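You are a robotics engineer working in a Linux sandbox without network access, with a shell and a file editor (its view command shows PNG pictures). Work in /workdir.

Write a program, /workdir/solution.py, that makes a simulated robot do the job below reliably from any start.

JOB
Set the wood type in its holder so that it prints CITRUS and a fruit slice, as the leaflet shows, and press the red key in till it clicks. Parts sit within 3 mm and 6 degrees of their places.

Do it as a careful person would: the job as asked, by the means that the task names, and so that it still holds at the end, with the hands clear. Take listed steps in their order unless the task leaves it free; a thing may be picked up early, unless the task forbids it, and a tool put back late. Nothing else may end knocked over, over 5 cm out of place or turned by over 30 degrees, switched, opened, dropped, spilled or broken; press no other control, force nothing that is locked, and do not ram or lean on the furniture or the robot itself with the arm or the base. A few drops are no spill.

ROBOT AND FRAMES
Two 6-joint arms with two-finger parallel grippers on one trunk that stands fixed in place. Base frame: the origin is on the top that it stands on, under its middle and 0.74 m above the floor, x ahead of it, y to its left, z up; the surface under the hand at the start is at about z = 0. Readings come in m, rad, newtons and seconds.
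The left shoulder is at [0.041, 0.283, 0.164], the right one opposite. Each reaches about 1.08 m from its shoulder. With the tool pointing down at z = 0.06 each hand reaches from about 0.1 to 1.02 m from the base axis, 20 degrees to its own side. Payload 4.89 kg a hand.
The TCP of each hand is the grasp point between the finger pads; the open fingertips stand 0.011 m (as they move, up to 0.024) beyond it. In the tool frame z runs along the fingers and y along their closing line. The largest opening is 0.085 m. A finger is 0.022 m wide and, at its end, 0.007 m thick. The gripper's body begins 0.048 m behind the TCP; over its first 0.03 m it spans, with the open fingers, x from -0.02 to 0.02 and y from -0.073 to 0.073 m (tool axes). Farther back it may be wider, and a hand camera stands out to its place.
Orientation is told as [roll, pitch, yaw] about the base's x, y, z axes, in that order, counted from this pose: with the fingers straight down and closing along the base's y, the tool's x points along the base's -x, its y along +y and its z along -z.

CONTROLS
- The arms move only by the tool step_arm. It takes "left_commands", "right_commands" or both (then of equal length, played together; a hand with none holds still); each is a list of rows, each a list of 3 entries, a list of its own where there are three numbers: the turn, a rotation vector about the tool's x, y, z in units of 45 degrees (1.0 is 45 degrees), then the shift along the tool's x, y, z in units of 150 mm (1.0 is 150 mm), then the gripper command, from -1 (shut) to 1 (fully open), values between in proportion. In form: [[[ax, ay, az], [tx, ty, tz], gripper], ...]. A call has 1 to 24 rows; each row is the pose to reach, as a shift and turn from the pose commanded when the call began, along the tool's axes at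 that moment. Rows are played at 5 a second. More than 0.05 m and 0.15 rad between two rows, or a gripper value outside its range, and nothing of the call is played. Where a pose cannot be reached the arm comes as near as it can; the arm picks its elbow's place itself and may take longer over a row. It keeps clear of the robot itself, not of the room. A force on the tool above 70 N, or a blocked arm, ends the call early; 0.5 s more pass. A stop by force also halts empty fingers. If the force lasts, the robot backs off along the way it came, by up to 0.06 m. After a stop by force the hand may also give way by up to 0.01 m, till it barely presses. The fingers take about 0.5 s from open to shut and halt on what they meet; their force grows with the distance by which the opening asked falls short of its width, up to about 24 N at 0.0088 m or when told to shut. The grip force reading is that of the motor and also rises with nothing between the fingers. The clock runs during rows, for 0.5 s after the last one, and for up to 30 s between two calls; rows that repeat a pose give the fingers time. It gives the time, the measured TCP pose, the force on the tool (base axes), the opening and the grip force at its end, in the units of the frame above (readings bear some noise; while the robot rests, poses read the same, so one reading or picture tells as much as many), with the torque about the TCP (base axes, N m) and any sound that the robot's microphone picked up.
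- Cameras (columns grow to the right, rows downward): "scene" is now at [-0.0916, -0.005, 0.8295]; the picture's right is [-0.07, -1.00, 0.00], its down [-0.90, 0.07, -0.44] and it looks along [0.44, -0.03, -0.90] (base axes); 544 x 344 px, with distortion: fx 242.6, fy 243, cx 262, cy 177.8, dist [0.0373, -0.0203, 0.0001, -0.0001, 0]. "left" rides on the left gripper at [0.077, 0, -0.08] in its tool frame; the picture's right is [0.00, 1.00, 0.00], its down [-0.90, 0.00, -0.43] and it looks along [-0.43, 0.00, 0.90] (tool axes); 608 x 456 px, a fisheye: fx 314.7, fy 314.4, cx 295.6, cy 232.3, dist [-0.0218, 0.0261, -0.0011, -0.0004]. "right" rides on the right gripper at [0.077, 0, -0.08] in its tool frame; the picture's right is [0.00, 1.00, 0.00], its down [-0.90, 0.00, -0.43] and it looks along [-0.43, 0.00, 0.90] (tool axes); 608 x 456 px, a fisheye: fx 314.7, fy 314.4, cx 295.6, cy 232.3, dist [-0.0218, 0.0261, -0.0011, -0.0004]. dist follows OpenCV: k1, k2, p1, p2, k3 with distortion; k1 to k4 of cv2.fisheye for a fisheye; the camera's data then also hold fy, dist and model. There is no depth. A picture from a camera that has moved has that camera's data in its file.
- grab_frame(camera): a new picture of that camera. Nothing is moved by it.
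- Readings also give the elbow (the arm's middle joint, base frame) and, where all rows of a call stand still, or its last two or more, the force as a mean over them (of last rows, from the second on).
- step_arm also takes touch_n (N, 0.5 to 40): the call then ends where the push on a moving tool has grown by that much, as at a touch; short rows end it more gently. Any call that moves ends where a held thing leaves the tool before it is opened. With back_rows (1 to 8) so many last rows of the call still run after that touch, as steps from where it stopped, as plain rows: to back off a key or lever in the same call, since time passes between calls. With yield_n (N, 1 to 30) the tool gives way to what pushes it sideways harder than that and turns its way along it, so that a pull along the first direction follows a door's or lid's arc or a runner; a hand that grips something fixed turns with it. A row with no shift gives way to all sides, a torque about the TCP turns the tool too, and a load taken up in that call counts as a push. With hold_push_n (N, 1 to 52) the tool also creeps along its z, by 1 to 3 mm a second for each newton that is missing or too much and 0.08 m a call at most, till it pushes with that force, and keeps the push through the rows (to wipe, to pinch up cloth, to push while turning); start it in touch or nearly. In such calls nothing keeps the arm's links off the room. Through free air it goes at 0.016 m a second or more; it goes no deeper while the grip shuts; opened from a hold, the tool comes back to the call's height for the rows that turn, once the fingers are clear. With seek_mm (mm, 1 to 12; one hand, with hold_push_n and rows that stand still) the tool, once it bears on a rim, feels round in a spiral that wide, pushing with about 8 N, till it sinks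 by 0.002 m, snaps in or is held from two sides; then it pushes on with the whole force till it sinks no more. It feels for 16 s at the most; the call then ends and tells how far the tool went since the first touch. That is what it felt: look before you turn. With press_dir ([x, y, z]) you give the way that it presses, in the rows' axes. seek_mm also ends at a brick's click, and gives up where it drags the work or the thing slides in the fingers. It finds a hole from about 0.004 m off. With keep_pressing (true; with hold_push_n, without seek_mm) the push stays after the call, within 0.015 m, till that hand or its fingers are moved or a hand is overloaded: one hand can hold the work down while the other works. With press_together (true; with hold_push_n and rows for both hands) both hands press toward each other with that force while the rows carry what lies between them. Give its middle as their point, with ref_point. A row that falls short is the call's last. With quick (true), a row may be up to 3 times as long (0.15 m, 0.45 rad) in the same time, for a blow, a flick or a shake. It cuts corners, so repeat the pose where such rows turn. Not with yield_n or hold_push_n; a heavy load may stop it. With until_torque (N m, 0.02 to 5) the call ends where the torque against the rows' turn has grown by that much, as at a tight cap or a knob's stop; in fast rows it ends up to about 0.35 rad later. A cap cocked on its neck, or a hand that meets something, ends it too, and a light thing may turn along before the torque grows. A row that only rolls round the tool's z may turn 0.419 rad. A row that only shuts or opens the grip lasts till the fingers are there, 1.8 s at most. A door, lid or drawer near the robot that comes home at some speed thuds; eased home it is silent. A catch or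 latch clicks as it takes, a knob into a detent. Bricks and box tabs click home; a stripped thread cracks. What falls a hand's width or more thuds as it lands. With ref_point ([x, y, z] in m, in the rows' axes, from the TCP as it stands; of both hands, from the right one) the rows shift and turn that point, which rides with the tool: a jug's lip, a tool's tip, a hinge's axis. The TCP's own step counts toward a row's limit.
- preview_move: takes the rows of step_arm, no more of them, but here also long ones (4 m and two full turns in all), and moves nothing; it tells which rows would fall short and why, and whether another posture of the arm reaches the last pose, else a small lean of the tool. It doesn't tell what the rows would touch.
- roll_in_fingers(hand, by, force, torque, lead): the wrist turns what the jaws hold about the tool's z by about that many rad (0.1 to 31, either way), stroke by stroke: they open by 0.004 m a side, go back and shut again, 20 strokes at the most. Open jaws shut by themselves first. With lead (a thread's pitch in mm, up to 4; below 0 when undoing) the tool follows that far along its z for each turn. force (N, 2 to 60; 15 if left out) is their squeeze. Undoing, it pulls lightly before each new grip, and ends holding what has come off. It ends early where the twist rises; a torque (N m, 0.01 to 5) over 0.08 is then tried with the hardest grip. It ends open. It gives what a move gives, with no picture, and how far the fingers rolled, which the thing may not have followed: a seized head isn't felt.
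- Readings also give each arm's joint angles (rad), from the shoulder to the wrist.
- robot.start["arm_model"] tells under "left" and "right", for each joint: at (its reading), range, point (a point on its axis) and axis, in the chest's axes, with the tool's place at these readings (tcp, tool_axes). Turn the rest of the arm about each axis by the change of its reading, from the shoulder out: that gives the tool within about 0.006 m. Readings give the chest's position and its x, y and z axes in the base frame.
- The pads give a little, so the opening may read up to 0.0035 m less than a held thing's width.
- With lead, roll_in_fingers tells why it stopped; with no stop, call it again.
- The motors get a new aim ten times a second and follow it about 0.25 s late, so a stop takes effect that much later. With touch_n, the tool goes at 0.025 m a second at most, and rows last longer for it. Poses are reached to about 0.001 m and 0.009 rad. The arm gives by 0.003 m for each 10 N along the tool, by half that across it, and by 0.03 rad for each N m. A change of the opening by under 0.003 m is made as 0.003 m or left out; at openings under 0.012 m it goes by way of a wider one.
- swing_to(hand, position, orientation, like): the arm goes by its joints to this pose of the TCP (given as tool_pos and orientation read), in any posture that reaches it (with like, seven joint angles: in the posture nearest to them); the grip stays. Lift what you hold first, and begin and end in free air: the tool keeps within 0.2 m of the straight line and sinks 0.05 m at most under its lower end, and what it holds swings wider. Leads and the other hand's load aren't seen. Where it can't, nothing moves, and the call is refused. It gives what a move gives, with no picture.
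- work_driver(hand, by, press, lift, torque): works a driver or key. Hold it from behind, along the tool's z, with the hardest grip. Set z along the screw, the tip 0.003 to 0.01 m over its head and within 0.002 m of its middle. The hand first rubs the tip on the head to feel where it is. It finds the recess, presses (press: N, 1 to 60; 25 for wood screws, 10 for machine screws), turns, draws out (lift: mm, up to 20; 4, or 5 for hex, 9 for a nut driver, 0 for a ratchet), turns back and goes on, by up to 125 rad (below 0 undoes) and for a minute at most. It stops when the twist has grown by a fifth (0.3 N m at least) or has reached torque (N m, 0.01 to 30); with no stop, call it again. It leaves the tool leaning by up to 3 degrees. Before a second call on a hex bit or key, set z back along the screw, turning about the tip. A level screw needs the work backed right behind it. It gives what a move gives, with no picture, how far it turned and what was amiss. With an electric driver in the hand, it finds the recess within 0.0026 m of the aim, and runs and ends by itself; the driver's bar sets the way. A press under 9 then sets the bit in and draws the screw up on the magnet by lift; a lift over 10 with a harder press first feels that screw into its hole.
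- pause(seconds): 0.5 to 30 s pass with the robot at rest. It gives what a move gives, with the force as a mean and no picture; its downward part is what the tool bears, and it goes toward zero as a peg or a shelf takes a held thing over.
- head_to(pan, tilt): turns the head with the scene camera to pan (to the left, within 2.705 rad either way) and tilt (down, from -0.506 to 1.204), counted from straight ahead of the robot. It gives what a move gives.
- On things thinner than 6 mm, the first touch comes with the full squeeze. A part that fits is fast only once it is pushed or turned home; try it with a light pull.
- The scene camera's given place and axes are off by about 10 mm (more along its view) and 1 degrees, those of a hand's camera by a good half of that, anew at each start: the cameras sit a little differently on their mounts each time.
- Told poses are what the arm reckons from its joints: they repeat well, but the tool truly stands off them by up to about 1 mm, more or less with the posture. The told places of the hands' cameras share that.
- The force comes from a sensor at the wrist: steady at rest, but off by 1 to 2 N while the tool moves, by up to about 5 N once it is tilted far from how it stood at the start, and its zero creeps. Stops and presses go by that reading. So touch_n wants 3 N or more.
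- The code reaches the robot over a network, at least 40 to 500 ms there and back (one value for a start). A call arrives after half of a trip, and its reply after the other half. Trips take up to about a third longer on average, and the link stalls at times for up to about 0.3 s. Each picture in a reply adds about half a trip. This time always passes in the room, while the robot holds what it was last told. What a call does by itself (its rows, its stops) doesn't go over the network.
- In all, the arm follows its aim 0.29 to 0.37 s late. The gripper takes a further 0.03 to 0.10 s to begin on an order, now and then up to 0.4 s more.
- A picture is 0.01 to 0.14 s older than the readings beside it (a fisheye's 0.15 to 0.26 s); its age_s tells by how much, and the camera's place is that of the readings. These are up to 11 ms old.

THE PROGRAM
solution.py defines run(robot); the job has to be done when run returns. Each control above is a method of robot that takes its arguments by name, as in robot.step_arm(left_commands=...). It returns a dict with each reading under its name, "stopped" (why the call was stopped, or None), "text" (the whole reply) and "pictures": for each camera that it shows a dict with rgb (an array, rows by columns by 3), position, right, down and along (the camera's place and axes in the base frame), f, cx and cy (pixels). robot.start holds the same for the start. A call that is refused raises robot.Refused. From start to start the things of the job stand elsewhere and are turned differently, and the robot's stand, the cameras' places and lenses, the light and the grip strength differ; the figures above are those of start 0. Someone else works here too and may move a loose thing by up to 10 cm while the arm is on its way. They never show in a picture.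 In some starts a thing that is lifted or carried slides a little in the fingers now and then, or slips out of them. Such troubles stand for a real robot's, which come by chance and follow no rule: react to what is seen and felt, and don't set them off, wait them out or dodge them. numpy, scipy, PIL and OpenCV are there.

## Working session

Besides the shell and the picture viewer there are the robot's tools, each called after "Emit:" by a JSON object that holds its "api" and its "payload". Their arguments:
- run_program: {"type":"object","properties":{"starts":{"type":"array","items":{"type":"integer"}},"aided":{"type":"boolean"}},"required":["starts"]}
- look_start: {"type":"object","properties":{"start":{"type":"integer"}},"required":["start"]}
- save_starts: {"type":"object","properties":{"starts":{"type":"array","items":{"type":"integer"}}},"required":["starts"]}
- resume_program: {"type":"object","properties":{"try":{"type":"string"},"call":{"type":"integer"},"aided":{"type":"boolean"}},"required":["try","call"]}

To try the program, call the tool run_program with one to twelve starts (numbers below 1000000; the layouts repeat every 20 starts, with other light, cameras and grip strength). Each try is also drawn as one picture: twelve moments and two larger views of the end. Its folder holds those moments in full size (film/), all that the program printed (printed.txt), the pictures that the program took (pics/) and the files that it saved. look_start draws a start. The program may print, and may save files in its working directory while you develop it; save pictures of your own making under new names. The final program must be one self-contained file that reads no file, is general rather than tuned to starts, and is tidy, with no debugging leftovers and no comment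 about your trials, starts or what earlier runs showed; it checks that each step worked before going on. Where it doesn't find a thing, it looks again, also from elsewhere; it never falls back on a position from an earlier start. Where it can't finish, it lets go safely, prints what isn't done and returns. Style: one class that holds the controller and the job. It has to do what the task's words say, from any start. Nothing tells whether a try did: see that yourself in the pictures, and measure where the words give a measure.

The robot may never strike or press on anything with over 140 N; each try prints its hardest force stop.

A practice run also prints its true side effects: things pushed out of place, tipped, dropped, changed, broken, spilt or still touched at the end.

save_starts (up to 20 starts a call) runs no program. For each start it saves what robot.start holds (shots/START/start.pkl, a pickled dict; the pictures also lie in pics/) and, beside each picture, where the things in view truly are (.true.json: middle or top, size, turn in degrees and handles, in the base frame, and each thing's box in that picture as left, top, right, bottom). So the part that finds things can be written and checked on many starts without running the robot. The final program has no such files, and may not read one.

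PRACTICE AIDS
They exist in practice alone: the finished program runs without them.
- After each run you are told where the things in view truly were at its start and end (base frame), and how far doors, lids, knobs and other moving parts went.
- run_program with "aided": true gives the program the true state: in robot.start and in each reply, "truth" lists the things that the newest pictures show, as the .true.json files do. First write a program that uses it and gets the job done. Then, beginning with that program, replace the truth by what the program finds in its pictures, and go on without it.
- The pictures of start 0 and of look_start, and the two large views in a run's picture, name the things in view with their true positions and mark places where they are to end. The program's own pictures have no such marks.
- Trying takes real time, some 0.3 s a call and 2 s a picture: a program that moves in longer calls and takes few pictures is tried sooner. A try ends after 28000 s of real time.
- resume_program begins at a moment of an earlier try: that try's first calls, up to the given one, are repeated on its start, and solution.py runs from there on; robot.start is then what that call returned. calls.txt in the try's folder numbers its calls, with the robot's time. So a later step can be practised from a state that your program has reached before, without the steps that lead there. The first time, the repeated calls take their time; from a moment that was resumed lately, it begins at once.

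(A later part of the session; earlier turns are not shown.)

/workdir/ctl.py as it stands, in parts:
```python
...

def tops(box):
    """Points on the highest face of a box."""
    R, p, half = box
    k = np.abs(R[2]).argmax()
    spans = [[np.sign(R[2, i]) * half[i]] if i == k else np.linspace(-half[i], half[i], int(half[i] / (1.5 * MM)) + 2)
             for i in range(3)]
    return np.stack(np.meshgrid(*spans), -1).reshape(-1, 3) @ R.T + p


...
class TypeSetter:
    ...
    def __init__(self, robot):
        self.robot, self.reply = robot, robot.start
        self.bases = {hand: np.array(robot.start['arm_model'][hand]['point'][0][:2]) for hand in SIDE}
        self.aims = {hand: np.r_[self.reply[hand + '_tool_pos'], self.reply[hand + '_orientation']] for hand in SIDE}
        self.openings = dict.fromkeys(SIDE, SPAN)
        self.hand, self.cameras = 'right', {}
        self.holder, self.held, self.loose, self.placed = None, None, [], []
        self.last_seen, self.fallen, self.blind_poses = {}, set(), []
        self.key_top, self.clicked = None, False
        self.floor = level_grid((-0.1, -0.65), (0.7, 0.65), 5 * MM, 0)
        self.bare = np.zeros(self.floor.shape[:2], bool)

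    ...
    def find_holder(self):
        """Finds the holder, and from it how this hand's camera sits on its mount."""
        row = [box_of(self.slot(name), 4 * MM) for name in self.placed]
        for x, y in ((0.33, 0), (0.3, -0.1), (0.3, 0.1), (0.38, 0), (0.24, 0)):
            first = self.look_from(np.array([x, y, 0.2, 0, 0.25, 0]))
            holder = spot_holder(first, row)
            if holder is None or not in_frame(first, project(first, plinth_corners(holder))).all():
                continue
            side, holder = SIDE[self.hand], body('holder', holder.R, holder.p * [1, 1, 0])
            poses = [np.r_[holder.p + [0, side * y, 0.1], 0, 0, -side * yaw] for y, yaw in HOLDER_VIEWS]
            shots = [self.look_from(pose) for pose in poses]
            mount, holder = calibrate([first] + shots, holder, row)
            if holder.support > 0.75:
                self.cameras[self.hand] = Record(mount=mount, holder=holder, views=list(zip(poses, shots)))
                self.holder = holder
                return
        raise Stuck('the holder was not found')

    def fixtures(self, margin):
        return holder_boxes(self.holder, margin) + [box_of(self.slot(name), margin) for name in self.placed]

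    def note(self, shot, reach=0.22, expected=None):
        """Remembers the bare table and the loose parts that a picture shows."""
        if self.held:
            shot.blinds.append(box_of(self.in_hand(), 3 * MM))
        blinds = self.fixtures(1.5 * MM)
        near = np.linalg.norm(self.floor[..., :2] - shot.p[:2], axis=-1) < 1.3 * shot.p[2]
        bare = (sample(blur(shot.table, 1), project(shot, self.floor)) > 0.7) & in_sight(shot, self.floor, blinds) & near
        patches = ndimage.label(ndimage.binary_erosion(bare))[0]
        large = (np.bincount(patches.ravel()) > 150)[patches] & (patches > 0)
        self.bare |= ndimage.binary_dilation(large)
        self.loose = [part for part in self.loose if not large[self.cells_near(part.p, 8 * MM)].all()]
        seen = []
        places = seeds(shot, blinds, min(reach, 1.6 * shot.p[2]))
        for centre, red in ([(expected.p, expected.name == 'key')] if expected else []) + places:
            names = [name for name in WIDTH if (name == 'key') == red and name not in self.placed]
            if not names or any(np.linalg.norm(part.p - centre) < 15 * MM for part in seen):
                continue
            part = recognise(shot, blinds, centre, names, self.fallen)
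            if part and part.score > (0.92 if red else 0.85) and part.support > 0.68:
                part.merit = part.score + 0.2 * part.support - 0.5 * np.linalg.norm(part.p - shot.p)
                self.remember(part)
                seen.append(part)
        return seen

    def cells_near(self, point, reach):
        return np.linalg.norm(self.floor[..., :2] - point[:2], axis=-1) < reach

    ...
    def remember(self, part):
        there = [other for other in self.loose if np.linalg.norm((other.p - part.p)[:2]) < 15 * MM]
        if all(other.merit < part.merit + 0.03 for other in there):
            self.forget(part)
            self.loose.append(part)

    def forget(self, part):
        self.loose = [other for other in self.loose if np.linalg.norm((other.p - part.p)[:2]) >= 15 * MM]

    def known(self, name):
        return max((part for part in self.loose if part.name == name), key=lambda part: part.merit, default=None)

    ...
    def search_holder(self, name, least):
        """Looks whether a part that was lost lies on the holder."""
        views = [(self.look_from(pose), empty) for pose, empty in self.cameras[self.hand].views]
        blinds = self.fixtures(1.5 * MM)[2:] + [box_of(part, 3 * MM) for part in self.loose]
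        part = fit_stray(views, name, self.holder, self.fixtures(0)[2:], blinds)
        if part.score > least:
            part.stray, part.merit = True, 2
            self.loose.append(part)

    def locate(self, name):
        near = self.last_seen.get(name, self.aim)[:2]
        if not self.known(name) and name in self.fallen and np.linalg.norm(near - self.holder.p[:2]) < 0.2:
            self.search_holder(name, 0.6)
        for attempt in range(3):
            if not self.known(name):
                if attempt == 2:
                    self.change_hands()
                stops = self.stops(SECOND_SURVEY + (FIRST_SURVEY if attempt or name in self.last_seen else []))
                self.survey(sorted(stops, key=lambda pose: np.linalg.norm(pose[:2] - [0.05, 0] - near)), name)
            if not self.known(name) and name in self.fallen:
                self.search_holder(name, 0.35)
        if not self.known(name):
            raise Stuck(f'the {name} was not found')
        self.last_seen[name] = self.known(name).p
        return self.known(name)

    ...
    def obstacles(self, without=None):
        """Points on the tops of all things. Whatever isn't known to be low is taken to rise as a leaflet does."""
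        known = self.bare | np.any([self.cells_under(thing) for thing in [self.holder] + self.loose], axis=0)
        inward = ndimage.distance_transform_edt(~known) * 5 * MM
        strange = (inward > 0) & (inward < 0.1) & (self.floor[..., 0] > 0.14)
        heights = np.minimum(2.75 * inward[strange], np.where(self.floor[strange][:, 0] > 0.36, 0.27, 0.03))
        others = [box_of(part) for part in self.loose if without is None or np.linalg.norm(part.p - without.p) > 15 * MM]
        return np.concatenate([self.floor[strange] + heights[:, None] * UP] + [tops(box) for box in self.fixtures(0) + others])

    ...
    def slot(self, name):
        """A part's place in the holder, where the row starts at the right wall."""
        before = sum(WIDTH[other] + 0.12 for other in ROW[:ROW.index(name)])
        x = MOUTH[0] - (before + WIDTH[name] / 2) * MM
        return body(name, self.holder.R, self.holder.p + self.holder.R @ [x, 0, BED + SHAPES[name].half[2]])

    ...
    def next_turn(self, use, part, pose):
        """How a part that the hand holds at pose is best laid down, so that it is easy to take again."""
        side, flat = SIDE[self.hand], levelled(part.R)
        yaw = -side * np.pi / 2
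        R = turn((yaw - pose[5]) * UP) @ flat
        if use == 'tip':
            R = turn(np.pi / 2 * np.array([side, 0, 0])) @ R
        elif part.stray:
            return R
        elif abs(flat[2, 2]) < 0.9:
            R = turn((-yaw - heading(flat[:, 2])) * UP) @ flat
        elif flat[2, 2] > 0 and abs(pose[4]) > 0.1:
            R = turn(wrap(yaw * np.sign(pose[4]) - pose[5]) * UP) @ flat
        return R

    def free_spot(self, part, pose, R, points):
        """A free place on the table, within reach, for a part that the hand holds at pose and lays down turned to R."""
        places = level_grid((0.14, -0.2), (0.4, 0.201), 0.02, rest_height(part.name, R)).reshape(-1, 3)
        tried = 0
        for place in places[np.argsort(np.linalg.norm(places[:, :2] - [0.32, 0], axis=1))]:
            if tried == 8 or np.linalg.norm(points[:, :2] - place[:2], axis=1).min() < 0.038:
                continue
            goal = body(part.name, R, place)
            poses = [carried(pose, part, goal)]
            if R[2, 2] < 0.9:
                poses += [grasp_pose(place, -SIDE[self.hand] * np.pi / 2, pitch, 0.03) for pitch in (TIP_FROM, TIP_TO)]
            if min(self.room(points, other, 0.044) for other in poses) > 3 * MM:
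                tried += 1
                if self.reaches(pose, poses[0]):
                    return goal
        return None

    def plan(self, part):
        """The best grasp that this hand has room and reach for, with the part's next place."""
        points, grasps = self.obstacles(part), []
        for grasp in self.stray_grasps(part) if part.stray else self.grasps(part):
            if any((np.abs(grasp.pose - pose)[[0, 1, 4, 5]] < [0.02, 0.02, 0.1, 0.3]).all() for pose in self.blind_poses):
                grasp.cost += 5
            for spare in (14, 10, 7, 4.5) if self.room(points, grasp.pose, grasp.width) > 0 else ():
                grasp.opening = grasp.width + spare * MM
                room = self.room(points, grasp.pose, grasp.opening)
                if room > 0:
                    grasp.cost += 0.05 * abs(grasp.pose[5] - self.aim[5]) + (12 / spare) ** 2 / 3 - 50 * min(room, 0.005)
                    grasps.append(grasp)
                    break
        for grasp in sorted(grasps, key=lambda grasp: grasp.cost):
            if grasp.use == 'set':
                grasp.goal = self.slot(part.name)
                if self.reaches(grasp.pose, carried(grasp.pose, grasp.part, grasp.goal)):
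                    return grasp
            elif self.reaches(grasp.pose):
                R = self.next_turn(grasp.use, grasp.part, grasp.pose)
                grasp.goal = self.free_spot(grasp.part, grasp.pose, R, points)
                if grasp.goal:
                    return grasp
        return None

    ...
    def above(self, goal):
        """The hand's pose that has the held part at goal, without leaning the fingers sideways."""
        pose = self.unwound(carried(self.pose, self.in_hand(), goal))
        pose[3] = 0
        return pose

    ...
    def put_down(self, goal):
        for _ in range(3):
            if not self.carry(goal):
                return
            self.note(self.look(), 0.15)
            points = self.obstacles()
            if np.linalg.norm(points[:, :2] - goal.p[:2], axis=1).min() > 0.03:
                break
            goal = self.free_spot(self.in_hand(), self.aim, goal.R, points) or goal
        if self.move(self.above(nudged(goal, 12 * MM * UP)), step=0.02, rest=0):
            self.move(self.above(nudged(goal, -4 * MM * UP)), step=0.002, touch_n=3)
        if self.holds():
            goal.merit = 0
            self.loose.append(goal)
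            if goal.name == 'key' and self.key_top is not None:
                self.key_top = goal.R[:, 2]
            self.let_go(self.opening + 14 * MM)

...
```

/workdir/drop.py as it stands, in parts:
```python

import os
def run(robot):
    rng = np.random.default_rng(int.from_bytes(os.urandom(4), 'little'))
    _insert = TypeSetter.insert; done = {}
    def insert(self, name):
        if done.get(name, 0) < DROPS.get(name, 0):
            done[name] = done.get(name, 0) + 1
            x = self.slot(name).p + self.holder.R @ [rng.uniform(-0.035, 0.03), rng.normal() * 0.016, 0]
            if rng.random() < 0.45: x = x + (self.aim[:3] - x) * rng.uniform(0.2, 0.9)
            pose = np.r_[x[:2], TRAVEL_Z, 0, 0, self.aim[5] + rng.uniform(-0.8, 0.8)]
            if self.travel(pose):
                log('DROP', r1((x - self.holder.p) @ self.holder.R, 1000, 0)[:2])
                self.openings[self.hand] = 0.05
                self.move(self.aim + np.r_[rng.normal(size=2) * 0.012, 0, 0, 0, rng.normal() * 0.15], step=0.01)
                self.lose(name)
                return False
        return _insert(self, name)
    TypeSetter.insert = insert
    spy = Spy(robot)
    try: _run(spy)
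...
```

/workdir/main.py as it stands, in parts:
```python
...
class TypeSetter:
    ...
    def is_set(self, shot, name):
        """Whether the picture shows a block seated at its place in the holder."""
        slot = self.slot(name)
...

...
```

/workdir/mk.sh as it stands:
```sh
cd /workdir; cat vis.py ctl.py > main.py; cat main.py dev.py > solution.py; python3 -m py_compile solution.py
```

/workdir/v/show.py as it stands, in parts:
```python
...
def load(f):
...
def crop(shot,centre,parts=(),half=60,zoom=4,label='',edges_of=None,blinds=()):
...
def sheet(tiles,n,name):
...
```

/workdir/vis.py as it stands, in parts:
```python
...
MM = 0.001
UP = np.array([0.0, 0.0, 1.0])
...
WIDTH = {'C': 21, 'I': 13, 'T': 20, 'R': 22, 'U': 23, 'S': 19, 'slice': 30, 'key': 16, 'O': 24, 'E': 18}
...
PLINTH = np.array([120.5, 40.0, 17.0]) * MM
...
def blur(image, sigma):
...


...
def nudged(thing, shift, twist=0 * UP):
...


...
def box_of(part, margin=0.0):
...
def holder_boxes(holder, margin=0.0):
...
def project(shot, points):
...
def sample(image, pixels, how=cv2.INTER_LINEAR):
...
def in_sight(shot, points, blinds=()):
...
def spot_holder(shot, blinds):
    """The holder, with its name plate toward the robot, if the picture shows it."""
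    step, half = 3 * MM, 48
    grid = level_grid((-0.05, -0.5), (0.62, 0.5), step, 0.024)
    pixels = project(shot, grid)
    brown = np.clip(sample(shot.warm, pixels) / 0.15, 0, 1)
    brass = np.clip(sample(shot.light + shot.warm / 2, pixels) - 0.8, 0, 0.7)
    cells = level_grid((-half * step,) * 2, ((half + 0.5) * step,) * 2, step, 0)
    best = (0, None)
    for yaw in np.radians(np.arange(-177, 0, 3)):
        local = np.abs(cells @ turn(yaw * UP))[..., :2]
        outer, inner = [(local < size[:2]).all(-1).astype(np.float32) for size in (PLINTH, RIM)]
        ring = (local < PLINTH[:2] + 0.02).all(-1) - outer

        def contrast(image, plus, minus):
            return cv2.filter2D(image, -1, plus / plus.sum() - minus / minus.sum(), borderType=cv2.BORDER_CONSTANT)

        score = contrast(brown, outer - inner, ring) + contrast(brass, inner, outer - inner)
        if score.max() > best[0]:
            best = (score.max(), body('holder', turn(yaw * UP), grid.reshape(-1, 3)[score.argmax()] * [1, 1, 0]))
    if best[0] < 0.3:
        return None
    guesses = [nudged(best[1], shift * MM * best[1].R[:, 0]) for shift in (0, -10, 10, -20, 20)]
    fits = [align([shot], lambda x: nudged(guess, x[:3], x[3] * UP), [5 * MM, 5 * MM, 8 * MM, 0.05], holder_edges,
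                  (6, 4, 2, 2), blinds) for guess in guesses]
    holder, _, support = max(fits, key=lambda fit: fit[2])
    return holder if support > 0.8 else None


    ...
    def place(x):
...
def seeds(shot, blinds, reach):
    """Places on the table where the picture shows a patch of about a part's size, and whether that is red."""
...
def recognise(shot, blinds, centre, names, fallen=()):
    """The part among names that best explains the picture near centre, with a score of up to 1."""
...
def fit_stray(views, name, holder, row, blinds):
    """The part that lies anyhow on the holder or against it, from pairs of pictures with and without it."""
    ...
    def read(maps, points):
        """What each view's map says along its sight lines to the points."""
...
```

View /workdir/v/a.png

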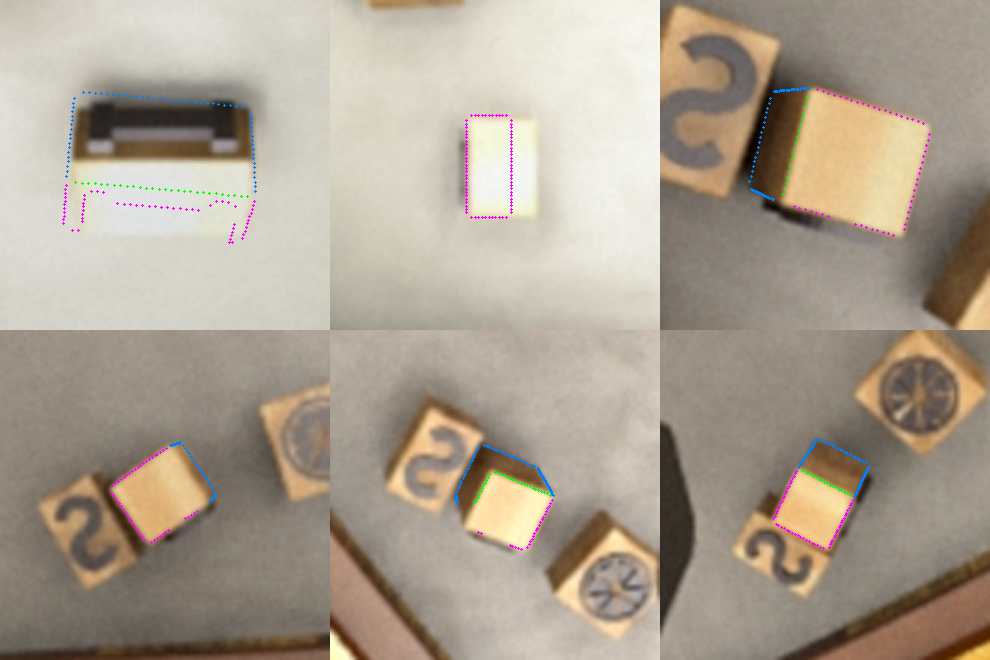

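```bash
cd /workdir; python3 - <<'E'
s=open('vis.py').read()
s=s.replace("return holder if support > 0.8 else None","return holder if support > 0.7 else None")
open('vis.py','w').write(s)
c=open('ctl.py').read()
old=c[c.index("        seen = []\n        places = seeds"):c.index("            if part and part.score > (0.92")]
new='''        reach, seen, tried = min(reach, 1.6 * shot.p[2]), [], []
        places = [(expected.p, expected.name == 'key')] if expected else []
        for centre, red in places + seeds(shot, blinds, reach) + seeds(shot, blinds + self.others(2 * MM), reach):
            names = [name for name in WIDTH if (name == 'key') == red and name not in self.placed]
            if not names or near(centre, tried, 3 * MM) or near(centre, [part.p for part in seen], 15 * MM):
                continue
            tried.append(centre)
            part = recognise(shot, blinds + self.others(2 * MM, centre), centre, names, self.fallen)
'''
c=c.replace(old,new)
c=c.replace("""        near = np.linalg.norm(self.floor[..., :2] - shot.p[:2], axis=-1) < 1.3 * shot.p[2]
        bare = (sample(blur(shot.table, 1), project(shot, self.floor)) > 0.7) & in_sight(shot, self.floor, blinds) & near
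""","""        bare = sample(blur(shot.table, 1), project(shot, self.floor)) > 0.7
        bare &= in_sight(shot, self.floor, blinds) & self.cells_near(shot.p, 1.3 * shot.p[2])
""")
c=c.replace('''    def note(self, shot''','''    def others(self, margin, place=None):
        """Boxes round the loose parts, but for the one at place."""
        return [box_of(part, margin) for part in self.loose if place is None or not near(place, [part.p], 15 * MM)]

    def note(self, shot''')
c=c.replace("""        others = [box_of(part) for part in self.loose if without is None or np.linalg.norm(part.p - without.p) > 15 * MM]
        return np.concatenate([self.floor[strange] + heights[:, None] * UP] + [tops(box) for box in self.fixtures(0) + others])""","""        boxes = self.fixtures(0) + self.others(0, without)
        return np.concatenate([self.floor[strange] + heights[:, None] * UP] + [tops(box) for box in boxes])""")
c=c.replace("self.obstacles(part), []","self.obstacles(part.p), []")
c=c.replace("""        there = [other for other in self.loose if np.linalg.norm((other.p - part.p)[:2]) < 15 * MM]
        if all(other.merit < part.merit + 0.03 for other in there):""","""        if all(other.merit < part.merit + 0.03 for other in self.loose if near(other.p, [part.p], 15 * MM)):""")
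c=c.replace("""[other for other in self.loose if np.linalg.norm((other.p - part.p)[:2]) >= 15 * MM]""","""[other for other in self.loose if not near(other.p, [part.p], 15 * MM)]""")
c=c.replace('''def tops(box):''','''def near(place, places, reach):
    """How many of the places lie within reach of place, as seen from above."""
    return sum(np.linalg.norm(place[:2] - other[:2]) < reach for other in places)


def tops(box):''')
old=c[c.index("        blinds = self.fixtures(1.5 * MM)[2:] + [box_of"):c.index("        for attempt in range(3):")]
new='''        part = fit_stray(views, name, self.holder, self.row(0), self.row(1.5 * MM) + self.others(3 * MM))
        if part.score > least and (np.abs((part.p - self.holder.p) @ self.holder.R) < PLINTH + 17 * MM)[:2].all():
            part.stray, part.merit = True, 2
            self.loose.append(part)
        else:
            for shot, _ in views:
                self.note(shot)

    def locate(self, name):
        last = self.last_seen.get(name, self.aim)[:2]
        if not self.known(name) and name in self.fallen and near(last, [self.holder.p], 0.2):
            self.search_holder(name, 0.45)
'''
c=c.replace(old,new)
c=c.replace("[0.05, 0] - near)","[0.05, 0] - last)").replace("self.search_holder(name, 0.35)","self.search_holder(name, 0.25)")
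c=c.replace('''    def fixtures(self, margin):
        return holder_boxes(self.holder, margin) + [box_of(self.slot(name), margin) for name in self.placed]
''','''    def row(self, margin):
        return [box_of(self.slot(name), margin) for name in self.placed]

    def fixtures(self, margin):
        return holder_boxes(self.holder, margin) + self.row(margin)
''')
c=c.replace("row = [box_of(self.slot(name), 4 * MM) for name in self.placed]","row = self.row(4 * MM)")
c=c.replace("""            if any((np.abs(grasp.pose - pose)[[0, 1, 4, 5]] < [0.02, 0.02, 0.1, 0.3]).all() for pose in self.blind_poses):
                grasp.cost += 5
""","""            grasp.blind = any((np.abs(grasp.pose - pose) < [0.02] * 3 + [0.2] * 3).all() for pose in self.blind_poses)
            grasp.cost += 0.5 * grasp.blind
""")
c=c.replace("""                if part.stray:
                    return grasp""","""                if part.stray or grasp.blind:
                    return grasp""")
c=c.replace("""        for place in places[np.argsort(np.linalg.norm(places[:, :2] - [0.32, 0], axis=1))]:""","""        for place in sorted(places, key=lambda p: (near(p, self.used, 0.03) // 3, np.linalg.norm(p[:2] - [0.32, 0]))):""")
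c=c.replace("""            self.loose.append(goal)
""","""            self.loose.append(goal)
            self.used.append(goal.p)
""")
c=c.replace("self.last_seen, self.fallen, self.blind_poses = {}, set(), []","self.last_seen, self.fallen, self.blind_poses, self.used = {}, set(), [], []")
open('ctl.py','w').write(c)
E
grep -n "near\b" vis.py | head; sh mk.sh; cd v; cat > a7.py <<'E'
from show import *
for n in (239,241,243,245,247,250,253,262,265):
    job,shot=load('024_start38/s%d'%n)
    print(n,[(p.name,np.round(p.p*1000).tolist(),round(float(p.score),2),round(float(p.support),2)) for p in job.note(shot) if p.name in 'RS'])
E
python3 a7.py
```

```text
157:        near = np.abs(tint - mode).max(1) < reach
158:        mode = np.median(tint[near], axis=0) if near.any() else mode
159:    level = np.median(pixels[near, 1]) if near.any() else 150.0
203:    near, far = (-half - a) / d, (half - a) / d
204:    enter, leave = np.minimum(near, far).max(-1), np.maximum(near, far).min(-1)
325:    """Finds the parameters, expected near zero within spread, for which place puts a body on its edges in the shots.
442:    """For each pose, how well it matches the picture near centre, and the shift that it needs."""
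500:    """The part among names that best explains the picture near centre, with a score of up to 1."""
239 []
241 [('R', [191.0, -31.0, 13.0], 0.98, 0.99)]
243 [('R', [190.0, -31.0, 15.0], 0.99, 0.99)]
245 []
247 []
250 []
253 [('R', [190.0, -31.0, 15.0], 0.98, 1.0)]
262 [('R', [190.0, -30.0, 15.0], 0.98, 1.0)]
265 []
```

```bash
cd /workdir; python3 - <<'E'
s=open('vis.py').read()
s=s.replace("""        near = np.abs(tint - mode).max(1) < reach
        mode = np.median(tint[near], axis=0) if near.any() else mode
    level = np.median(pixels[near, 1]) if near.any() else 150.0""","""        alike = np.abs(tint - mode).max(1) < reach
        mode = np.median(tint[alike], axis=0) if alike.any() else mode
    level = np.median(pixels[alike, 1]) if alike.any() else 150.0""")
s=s.replace("""    near, far = (-half - a) / d, (half - a) / d
    enter, leave = np.minimum(near, far).max(-1), np.maximum(near, far).min(-1)""","""    low, high = (-half - a) / d, (half - a) / d
    enter, leave = np.minimum(low, high).max(-1), np.maximum(low, high).min(-1)""")
open('vis.py','w').write(s)
E
sh mk.sh; (echo "DROPS = dict.fromkeys(ROW, 1)"; cat drop.py) >> solution.py
```

```text
(no output)
```

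Emit:
{"api": "run_program", "payload": {"starts": [41,42,43,44,45,39]}}

```text
start 41: the program ran to its end; ended at 1232 s after 610 calls; force stops 0; side effects: none; picture: runs/025_start41/film.png
truly, at the start (base frame, m): letter c block middle [0.167, -0.061, 0.012], turned 162.0 degrees; letter i block middle [0.209, -0.195, 0.012], turned -175.0 degrees; letter t block middle [0.442, -0.169, 0.012], turned -64.0 degrees; letter r block middle [0.371, 0.158, 0.012], turned 94.0 degrees; letter u block middle [0.295, -0.096, 0.012], turned -2.0 degrees; letter s block middle [0.368, 0.213, 0.012], turned -16.0 degrees; fruit slice block middle [0.393, -0.018, 0.012], turned 47.0 degrees; locking key middle [0.364, 0.037, 0.008], turned 177.0 degrees; leaflet middle [0.583, 0.108, 0.133], turned -88.0 degrees; blue whole pan middle [0.366, -0.365, 0.006], turned -83.0 degrees; black whole pan middle [0.366, -0.419, 0.006], turned -92.0 degrees; yellow whole pan middle [0.3, -0.284, 0.006], turned -98.0 degrees; orange whole pan middle [0.3, -0.338, 0.006], turned -98.0 degrees; leaflet middle [0.593, -0.621, 0.133], turned -90.0 degrees; letter o block middle [0.328, 0.319, 0.012], turned -95.0 degrees; brown whole pan middle [0.3, -0.392, 0.006], turned -84.0 degrees
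truly, at the end (base frame, m): letter c block middle [0.279, 0.007, 0.033], turned -90.0 degrees; letter i block middle [0.279, 0.024, 0.033], turned -90.0 degrees; letter t block middle [0.279, 0.04, 0.033], turned -90.0 degrees; letter r block middle [0.278, 0.061, 0.033], turned -90.0 degrees; letter u block middle [0.279, 0.084, 0.033], turned -90.0 degrees; letter s block middle [0.279, 0.105, 0.033], turned -90.0 degrees; fruit slice block middle [0.279, 0.13, 0.033], turned 0.0 degrees; locking key middle [0.279, 0.154, 0.031], turned -90.0 degrees; letter o block middle [0.328, 0.319, 0.012], turned -95.0 degrees; letter e block middle [0.249, -0.171, 0.012], turned -97.0 degrees; leaflet middle [0.583, 0.108, 0.133], turned -88.0 degrees; yellow whole pan middle [0.3, -0.284, 0.006], turned -98.0 degrees; pink whole pan middle [0.234, -0.284, 0.006], turned -87.0 degrees

start 42: the program ran to its end; ended at 490 s after 196 calls; force stops 0; side effects: none; picture: runs/025_start42/film.png
truly, at the start (base frame, m): letter c block middle [0.329, 0.317, 0.012], turned 159.0 degrees; letter i block middle [0.271, -0.156, 0.012], turned 4.0 degrees; letter t block middle [0.403, -0.052, 0.012], turned -64.0 degrees; letter r block middle [0.385, 0.14, 0.012], turned -163.0 degrees; letter u block middle [0.316, -0.124, 0.012], turned 84.0 degrees; letter s block middle [0.324, 0.105, 0.012], turned 109.0 degrees; fruit slice block middle [0.183, 0.304, 0.012], turned -36.0 degrees; locking key middle [0.131, -0.083, 0.008], turned -79.0 degrees; leaflet middle [0.548, 0.071, 0.133], turned -84.0 degrees; letter o block middle [0.277, 0.292, 0.012], turned -93.0 degrees; letter e block middle [0.216, -0.201, 0.012], turned -95.0 degrees
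truly, at the end (base frame, m): letter c block middle [0.239, -0.022, 0.033], turned -88.0 degrees; letter i block middle [0.238, -0.005, 0.033], turned -88.0 degrees; letter t block middle [0.296, -0.003, 0.012], turned -41.0 degrees; letter r block middle [0.385, 0.14, 0.012], turned -163.0 degrees; letter u block middle [0.316, -0.124, 0.012], turned 84.0 degrees; letter s block middle [0.324, 0.105, 0.012], turned 109.0 degrees; fruit slice block middle [0.183, 0.304, 0.012], turned -36.0 degrees; locking key middle [0.131, -0.083, 0.008], turned -79.0 degrees; letter o block middle [0.277, 0.292, 0.012], turned -93.0 degrees; letter e block middle [0.216, -0.201, 0.012], turned -95.0 degrees; leaflet middle [0.548, 0.071, 0.133], turned -84.0 degrees; yellow whole pan middle [0.271, -0.312, 0.006], turned -96.0 degrees; pink whole pan middle [0.206, -0.314, 0.006], turned -85.0 degrees
truly, parts that move: white card box inner wall turns from 90 (shut) to 0 (open) degrees: -0 at the start, -0 to -0 on the way, -0 at the end; white card box wall top turns from 90 (shut) to 0 (open) degrees: -0 at the start, -0 to -0 on the way, -0 at the end; white card box front wall turns from 90 (shut) to 0 (open) degrees: -0 at the start, -0 to -0 on the way, -0 at the end
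Not done: neither hand can get at the T. Still to set: T, R, U, S, slice, key.

start 43: the program ran to its end; ended at 1115 s after 590 calls; force stops 0; side effects: none; picture: runs/025_start43/film.png
truly, at the start (base frame, m): letter c block middle [0.335, 0.133, 0.012], turned -164.0 degrees; letter i block middle [0.396, -0.207, 0.012], turned 125.0 degrees; letter t block middle [0.419, -0.089, 0.012], turned -81.0 degrees; letter r block middle [0.387, 0.158, 0.012], turned -162.0 degrees; letter u block middle [0.127, 0.017, 0.012], turned 67.0 degrees; letter s block middle [0.182, 0.245, 0.012], turned 100.0 degrees; fruit slice block middle [0.397, -0.012, 0.012], turned 107.0 degrees; locking key middle [0.348, -0.114, 0.008], turned 8.0 degrees; leaflet middle [0.567, 0.118, 0.133], turned -81.0 degrees; blue whole pan middle [0.386, -0.366, 0.006], turned -77.0 degrees; letter o block middle [0.281, 0.311, 0.012], turned -89.0 degrees; black whole pan middle [0.391, -0.419, 0.006], turned -86.0 degrees; yellow whole pan middle [0.312, -0.292, 0.006], turned -92.0 degrees; leaflet middle [0.637, -0.598, 0.133], turned -84.0 degrees; orange whole pan middle [0.318, -0.345, 0.006], turned -92.0 degrees
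truly, at the end (base frame, m): letter c block middle [0.262, -0.005, 0.033], turned -84.0 degrees; letter i block middle [0.261, 0.012, 0.033], turned 96.0 degrees; letter t block middle [0.259, 0.029, 0.033], turned -84.0 degrees; letter r block middle [0.257, 0.05, 0.033], turned -84.0 degrees; letter u block middle [0.255, 0.072, 0.033], turned -84.0 degrees; letter s block middle [0.253, 0.093, 0.033], turned 97.0 degrees; fruit slice block middle [0.25, 0.118, 0.033], turned 7.0 degrees; locking key middle [0.248, 0.142, 0.031], turned -84.0 degrees; letter o block middle [0.281, 0.311, 0.012], turned -89.0 degrees; letter e block middle [0.25, -0.184, 0.012], turned -91.0 degrees; leaflet middle [0.567, 0.118, 0.133], turned -81.0 degrees; yellow whole pan middle [0.312, -0.292, 0.006], turned -92.0 degrees; pink whole pan middle [0.247, -0.298, 0.006], turned -82.0 degrees; pocket paint tin middle [0.013, 0.782, 0.009], turned -81.0 degrees
truly, parts that move: white card box inner wall turns from 90 (shut) to 0 (open) degrees: -0 at the start, -0 to -0 on the way, -0 at the end; white card box wall top turns from 90 (shut) to 0 (open) degrees: -0 at the start, -0 to -0 on the way, -0 at the end; white card box front wall turns from 90 (shut) to 0 (open) degrees: -0 at the start, -0 to -0 on the way, -0 at the end

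start 44: the program ran to its end; ended at 1212 s after 666 calls; force stops 0; side effects: none; picture: runs/025_start44/film.png
truly, at the start (base frame, m): letter c block middle [0.326, -0.089, 0.012], turned -22.0 degrees; letter i block middle [0.235, -0.294, 0.012], turned 169.0 degrees; letter t block middle [0.161, -0.236, 0.012], turned -108.0 degrees; letter r block middle [0.391, 0.089, 0.012], turned 18.0 degrees; letter u block middle [0.401, -0.058, 0.012], turned 96.0 degrees; letter s block middle [0.338, -0.282, 0.012], turned -136.0 degrees; fruit slice block middle [0.467, 0.126, 0.012], turned -70.0 degrees; locking key middle [0.148, -0.302, 0.008], turned -174.0 degrees; leaflet middle [0.564, -0.202, 0.133], turned -93.0 degrees; blue whole pan middle [0.302, -0.575, 0.006], turned -88.0 degrees; letter o block middle [0.324, 0.109, 0.012], turned -100.0 degrees; yellow whole pan middle [0.243, -0.489, 0.006], turned -103.0 degrees; black whole pan middle [0.298, -0.629, 0.006], turned -97.0 degrees; orange whole pan middle [0.239, -0.543, 0.006], turned -103.0 degrees; brown whole pan middle [0.234, -0.596, 0.006], turned -89.0 degrees; letter e block middle [0.202, -0.372, 0.012], turned -102.0 degrees
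truly, at the end (base frame, m): letter c block middle [0.248, -0.198, 0.033], turned -95.0 degrees; letter i block middle [0.249, -0.181, 0.033], turned -95.0 degrees; letter t block middle [0.25, -0.164, 0.033], turned -95.0 degrees; letter r block middle [0.252, -0.143, 0.033], turned -95.0 degrees; letter u block middle [0.254, -0.121, 0.033], turned -95.0 degrees; letter s block middle [0.256, -0.1, 0.033], turned 85.0 degrees; fruit slice block middle [0.258, -0.076, 0.033], turned 85.0 degrees; locking key middle [0.26, -0.052, 0.031], turned 85.0 degrees; letter o block middle [0.324, 0.109, 0.012], turned -100.0 degrees; letter e block middle [0.202, -0.372, 0.012], turned -102.0 degrees; leaflet middle [0.564, -0.202, 0.133], turned -93.0 degrees; yellow whole pan middle [0.243, -0.489, 0.006], turned -103.0 degrees; pink whole pan middle [0.178, -0.483, 0.006], turned -92.0 degrees
truly, parts that move: white card box left front ear turns from 90 (shut) to 0 (open) degrees: -0 at the start, -0 to -0 on the way, -0 at the end; white card box front wall turns from 90 (shut) to 0 (open) degrees: -0 at the start, -0 to -0 on the way, -0 at the end

start 45: the program ran to its end; ended at 1280 s after 726 calls; force stops 0; side effects: none; picture: runs/025_start45/film.png
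truly, at the start (base frame, m): letter c block middle [0.253, 0.203, 0.012], turned 132.0 degrees; letter i block middle [0.351, -0.087, 0.012], turned -147.0 degrees; letter t block middle [0.379, -0.279, 0.012], turned -56.0 degrees; letter r block middle [0.133, -0.016, 0.012], turned -117.0 degrees; letter u block middle [0.33, 0.029, 0.012], turned -138.0 degrees; letter s block middle [0.352, -0.158, 0.012], turned 160.0 degrees; fruit slice block middle [0.244, 0.259, 0.012], turned -105.0 degrees; locking key middle [0.181, -0.268, 0.008], turned -180.0 degrees; leaflet middle [0.526, -0.09, 0.133], turned -87.0 degrees; letter o block middle [0.257, 0.141, 0.012], turned -93.0 degrees
truly, at the end (base frame, m): letter c block middle [0.219, -0.173, 0.033], turned -88.0 degrees; letter i block middle [0.218, -0.156, 0.033], turned -88.0 degrees; letter t block middle [0.218, -0.14, 0.033], turned -88.0 degrees; letter r block middle [0.217, -0.119, 0.033], turned -88.0 degrees; letter u block middle [0.216, -0.096, 0.033], turned -88.0 degrees; letter s block middle [0.215, -0.075, 0.033], turned 92.0 degrees; fruit slice block middle [0.214, -0.051, 0.033], turned -88.0 degrees; locking key middle [0.213, -0.026, 0.031], turned 93.0 degrees; letter o block middle [0.257, 0.141, 0.012], turned -93.0 degrees; letter e block middle [0.196, -0.352, 0.012], turned -95.0 degrees; leaflet middle [0.526, -0.09, 0.133], turned -87.0 degrees; yellow whole pan middle [0.252, -0.463, 0.006], turned -96.0 degrees; pink whole pan middle [0.186, -0.465, 0.006], turned -85.0 degrees; white card box left front ear middle [0.008, 0.818, 0.002], turned to -0.0 degrees (shut 90.0, open 0.0)
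truly, parts that move: white card box front wall turns from 90 (shut) to 0 (open) degrees: -0 at the start, -0 to -0 on the way, -0 at the end; white card box wall top turns from 90 (shut) to 0 (open) degrees: -0 at the start, -0 to -0 on the way, -0 at the end; white card box left front ear turns from 90 (shut) to 0 (open) degrees: -0 at the start, -0 to -0 on the way, -0 at the end; white card box left side turns from 90 (shut) to 0 (open) degrees: 0 at the start, 0 to 0 on the way, 0 at the end; white card box inner wall turns from 90 (shut) to 0 (open) degrees: -0 at the start, -0 to -0 on the way, -0 at the end; white card box right side turns from 90 (shut) to 0 (open) degrees: 0 at the start, 0 to 0 on the way, 0 at the end

start 39: the program ran to its end; ended at 1588 s after 767 calls; force stops 0; side effects: none; picture: runs/025_start39/film.png
truly, at the start (base frame, m): letter c block middle [0.433, 0.228, 0.012], turned -1.0 degrees; letter i block middle [0.446, -0.203, 0.012], turned -52.0 degrees; letter t block middle [0.37, -0.212, 0.012], turned 172.0 degrees; letter r block middle [0.39, 0.003, 0.012], turned 110.0 degrees; letter u block middle [0.333, -0.134, 0.012], turned 144.0 degrees; letter s block middle [0.099, -0.025, 0.012], turned 1.0 degrees; fruit slice block middle [0.318, 0.188, 0.012], turned -175.0 degrees; locking key middle [0.336, -0.269, 0.008], turned 57.0 degrees; leaflet middle [0.568, 0.067, 0.133], turned -94.0 degrees; letter o block middle [0.333, 0.265, 0.012], turned -99.0 degrees
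truly, at the end (base frame, m): letter c block middle [0.259, -0.043, 0.033], turned -94.0 degrees; letter i block middle [0.261, -0.026, 0.033], turned 86.0 degrees; letter t block middle [0.262, -0.01, 0.033], turned -94.0 degrees; letter r block middle [0.264, 0.011, 0.033], turned -94.0 degrees; letter u block middle [0.266, 0.033, 0.033], turned -94.0 degrees; letter s block middle [0.267, 0.054, 0.033], turned -94.0 degrees; fruit slice block middle [0.269, 0.079, 0.033], turned 176.0 degrees; locking key middle [0.271, 0.104, 0.031], turned 86.0 degrees; letter o block middle [0.333, 0.265, 0.012], turned -99.0 degrees; leaflet middle [0.568, 0.067, 0.133], turned -94.0 degrees; letter e block middle [0.216, -0.218, 0.012], turned -101.0 degrees; yellow whole pan middle [0.258, -0.334, 0.006], turned -103.0 degrees; pink whole pan middle [0.192, -0.329, 0.006], turned -92.0 degrees
truly, parts that move: white card box left front ear turns from 90 (shut) to 0 (open) degrees: -0 at the start, -0 to -0 on the way, -0 at the end
```

```bash
cd /workdir; python3 sumlog.py '025_*' | sed -E 's/DROP \[[^]]*\]/D/g; s/STRAYsc/S/g'; sed -n '/set_part T/,$p' runs/025_start42/log.txt | grep "< plan\|stray\|< note \[.*T@\|DROP\|< look" | awk '/< look/{l=$4; next} {print l, $0}' | tail -8 | cut -c1-170
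```

```text
025_start39  | D S0.85 S0.87 tip tip set  | D set  | D S0.74 move set  | D S0.87 move MISS S0.79 move set  | D set  | D S0.58 S0.59 move tip set  | D S0.58 move set seek NOTSET NOTSET S0.45 S0.39 move set seek  |  key: tip set  | D S0.92 S0.92 tip set seek INSERT-FAIL S-0.22 tip tip set 'snap'#761 
025_start41  | D S0.78 move tip set  | D S-0.35 set  | D S0.82 move set  | D S-0.21 move MISS S-0.05 move tip set  | D S0.71 move move tip set  | D S0.72 move move tip set  | D S0.74 set  |  key: tip set  | D S-0.20 tip set 'snap'#604 
025_start42  | D S0.86 move set  | D S0.96 tip set  | D S0.82 noplan CHANGE noplan 
025_start43  | D S0.81 set OOR#65 OOR#66 OOR#67 MISS set OOR#73 OOR#74 OOR#75 MISS set  | D S-0.21 move S-0.16 tip set  | D S0.54 move tip set  | D S0.46 move tip set  | D S-0.16 set  | D S-0.24 move S-0.23 tip set  | D S0.77 set  |  key: tip set  | D S0.78 move set 'snap'#584 
025_start44  | D S0.96 noplan CHANGE move tip set  | D S0.30 set  | D S-0.21 tip tip set  | D S-0.25 move tip set  | D S0.88 move set  | D S0.90 move tip set  | D move move tip set seek  |  key: tip set  | D S1.00 S1.00 S1.00 tip tip set 'snap'#660 
025_start45  | D S0.83 move tip tip set seek  | D S-0.19 move tip set  | D S0.86 move move tip set  | D S-0.27 set  | D S-0.37 move tip set  | D S-0.23 move tip set  | D S-0.55 tip tip set  |  key: move tip set  | D S0.93 move set INSERT-FAIL tip tip set 'snap'#720 
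s154 DROP [52.0, 56.0]
s173     stray T@[295.9, -3.6, 9.6]/[-0.5, 1.2, -42.2] sc0.82
s173 < note [key@[130.4, -83.7, 8.0]/[-102.4, 90.0, 0.0] sc0.98 su0.83; E@[215.1, -202.1, 10.0]/[0.0, 0.0, -94.3] sc0.95 su1.00; T@[296.5, -3.3, 10.0]/[0.0, 0.0, -42.8] s
s173 < note [T@[296.2, -3.5, 10.0]/[0.0, 0.0, -41.7] sc0.90 su0.98; U@[315.1, -125.9, 10.0]/[0.0, 0.0, 83.3] sc0.93 su1.00; S@[325.0, 104.1, 10.0]/[0.0, 0.0, 108.8] sc0.8
s173 < note [T@[296.1, -3.6, 10.0]/[0.0, 0.0, -42.2] sc0.93 su1.00]  cpu0.4
s173 < note [key@[129.8, -84.1, 8.0]/[-103.0, 90.0, 0.0] sc0.96 su0.96; T@[296.0, -3.5, 10.0]/[0.0, 0.0, -41.6] sc0.97 su1.00; S@[324.6, 104.2, 10.0]/[0.0, 0.0, 108.6] sc
s173 < plan None  cpu0.1
s194 < plan None  cpu0.1
```

```bash
cd /workdir; grep -B5 -A3 -m1 "#65 " runs/025_start43/log.txt | cut -c1-330; grep -B14 -A8 -m1 "< is_set False" runs/025_start39/log.txt | cut -c1-170;  grep -B12 -A0 -m1 "< plan None" runs/025_start44/log.txt | cut -c1-200 | tail -4; grep -m2 "stray\|plan move" runs/025_start44/log.txt
```

```text
< plan set C@[321.7, 77.9, 10.0]/[0.0, 0.0, -127.6] pose [323.3, 79.9, 35.1] [0.0, 0.0, -128.0] open 40  cpu0.3
      #63 t124.5 r n9 [323.4, 79.7, 87.9] [-0.2, 0.0, -127.0] o39.9 F[0.3, 0.4, 0.1] T[-0.05, 0.05, 0.01]   
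< look shot s064 cpu0.0
< note [C@[320.9, 77.8, 10.0]/[0.0, 0.0, -128.2] sc0.97 su0.99]  cpu0.3
> pick_up set C@[320.9, 77.8, 10.0]/[0.0, 0.0, -128.2] pose [322.5, 79.8, 35.1] [0.0, 0.0, -128.0] open 40
      #65 t127.0 r n3 [325.0, 78.6, 69.6] [-0.2, 0.0, -127.1] o39.9 F[0.4, 0.3, 0.1] T[-0.03, 0.05, 0.0]   [('right hand out of reach, approached as far as the arm can', 'row 2 (row 2: joint 6 at its end (1 is at the shoulder); short by 0.019 m and 0.017 rad)')]
      #66 t129.1 r n8 [324.1, 78.6, 39.9] [-0.2, 0.0, -127.0] o39.9 F[0.1, 0.4, 0.1] T[-0.06, 0.02, 0.0] {'touch_n': 5}  [('right hand out of reach, approached as far as the arm can', 'row 7 (row 7: joint 6 at its end (1 is at the shoulder); short by 0.006 m and 0.017 rad)')]
      #67 t130.3 r n2 [324.0, 77.7, 45.0] [-0.6, -0.3, -127.5] o39.9 F[0.2, 0.4, -0.3] T[-0.06, 0.02, 0.01]   [('right hand out of reach, approached as far as the arm can', 'row 2 (row 2: joint 6 at its end (1 is at the shoulder); short by 0.006 m and 0.017 rad)')]
      #68 t132.0 r n5 [324.8, 77.5, 83.2] [-0.6, -0.3, -127.5] o39.9 F[0.1, 0.5, -0.5] T[-0.06, 0.02, 0.01]   
      #481 t978.7 r n2 [270.0, 83.9, 82.7] [0.1, 0.0, -94.3] o30.0 F[0.2, -0.5, -0.5] T[0.09, 0.05, -0.01]   
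      #482 t981.6 r n12 [269.6, 83.7, 65.0] [0.1, -0.1, -94.8] o30.0 F[-0.4, -0.6, -0.7] T[0.1, -0.04, -0.02] {'touch_n': 8} stopped in row 11 (right hand): TOUCH 
      #483 t983.1 r n3 [269.6, 83.8, 65.2] [0.1, 0.0, -94.8] o30.0 F[-0.2, -0.4, -0.7] T[0.06, -0.02, -0.02]   
      #484 t1001.3 r n2 [269.2, 83.8, 55.8] [0.2, 0.0, -93.0] o30.0 F[8.5, 0.2, 3.7] T[0.04, -0.08, -0.65] {'hold_push_n': 8, 'seek_mm': 3}  [('the right tool went since 
      #485 t1002.7 r n10 [269.3, 83.5, 55.7] [0.1, 0.2, -92.9] o30.0 F[0.3, -1.0, 0.2] T[0.13, 0.01, -0.01] {'touch_n': 5} stopped in row 3 (right hand): TOUCH 
      #486 t1004.2 r n3 [269.3, 83.7, 55.7] [0.1, 0.2, -93.0] o30.0 F[0.3, -0.9, 0.0] T[0.14, 0.03, -0.01]   
      #487 t1005.7 r n4 [269.3, 83.7, 55.7] [0.1, 0.2, -93.0] o30.0 F[0.0, -0.7, 0.4] T[0.16, 0.03, -0.03] {'touch_n': 4} stopped in row 3 (right hand): TOUCH 
      #488 t1007.2 r n3 [269.3, 83.7, 55.7] [0.1, 0.2, -93.0] o30.0 F[0.1, -0.7, -0.1] T[0.16, 0.04, -0.04]   
      #489 t1008.9 r n3 [269.3, 83.7, 55.7] [0.1, 0.2, -93.0] o39.6 F[0.2, -0.8, -0.2] T[0.15, 0.05, -0.01]   
      #490 t1010.8 r n5 [269.1, 84.0, 87.9] [0.1, 0.2, -93.0] o39.6 F[-0.1, 0.1, -0.7] T[-0.01, 0.0, -0.02]   
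< insert True  cpu0.1
< look shot s491 cpu0.0
> is_set shot slice
    align [-1.6, 0.2, 0.1] 0.28
< is_set False  cpu0.0
      #492 t1015.6 r n17 [265.5, 28.9, 100.2] [-0.2, 0.1, 0.2] o84.7 F[-0.3, 0.6, -0.4] T[-0.07, -0.02, -0.02]   
< look shot s493 cpu0.0
> is_set shot slice
    align [-1.6, 0.2, -0.1] 0.18
< is_set False  cpu0.0
> lose slice
< lose None  cpu0.0
> search_holder slice 0.45
      preview: right hand would fall short: row 3, 4 (row 3: the arm would meet the robot's body; short by 0.037 m and 1.03 rad; another posture of the arm reaches the last po
      preview: right hand would fall short: row 3, 4 (row 3: the arm would meet the robot's body; short by 0.006 m and 0.175 rad; another posture of the arm reaches the last p
      preview: right hand would fall short: row 3, 4 (row 3: the arm would meet the robot's body; short by 0.011 m and 0.314 rad; another posture of the arm reaches the last p
< plan None  cpu0.3
    stray C@[214.3, -282.4, 10.2]/[1.2, 1.0, 67.5] sc0.96
< plan move C@[213.8, -282.5, 10.5]/[-111.5, -90.0, 0.0] pose [214.4, -281.1, 31.2] [0.0, 0.0, -22.0] open 37  cpu0.4
```

```bash
cd /workdir/v; cat > a7.py <<'E'
from show import *
import glob
tiles=[]
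last=sorted(glob.glob('/workdir/runs/025_start39/s*.pkl'))[-1][14:-4]
for n in ('025_start39/s491','025_start39/s493','025_start39/s495','025_start39/s497','025_start39/s501',last):
    job,shot=load(n); s=job.slot('slice'); s=nudged(s,s.R@[-.0016,0,0])
    tiles.append(crop(shot,s.p,[s] if n!=last else [],half=55,zoom=3,edges_of=sign_edges,label=str(job.is_set(shot,'slice'))))
sheet(tiles,3,'a')
st=pickle.load(open('/workdir/shots/0/start.pkl','rb')); print(st['arm_model']['right']['range'])
E
python3 a7.py; cd ..; for d in runs/02[1345]_*; do awk '/> is_set/{n=$4} /align/{print n, $NF}' $d/log.txt; done | sort -k1,1 -k2,2n | awk '{c[$1]++; if(c[$1]<=7) s[$1]=s[$1]" "$2} END{for(k in s) print k, c[k], s[k]}'
```

```text
[[-2.96706, 2.96706], [-1.65806, 1.95477], [0.0, 0.0], [0.03491, 2.86234], [-1.15192, 4.76475], [-2.96706, 2.96706], [-3.05433, 3.05433]]
C 41  0.81 0.89 0.89 0.89 0.91 0.91 0.91
R 34  0.83 0.83 0.86 0.87 0.87 0.87 0.89
S 32  0.82 0.83 0.85 0.85 0.86 0.87 0.87
T 35  0.82 0.84 0.84 0.87 0.9 0.91 0.92
U 34  0.83 0.83 0.84 0.87 0.93 0.95 0.97
I 37  0.7 0.74 0.77 0.79 0.82 0.87 0.87
slice 34  0.18 0.28 0.92 0.92 0.95 0.97 0.97
```

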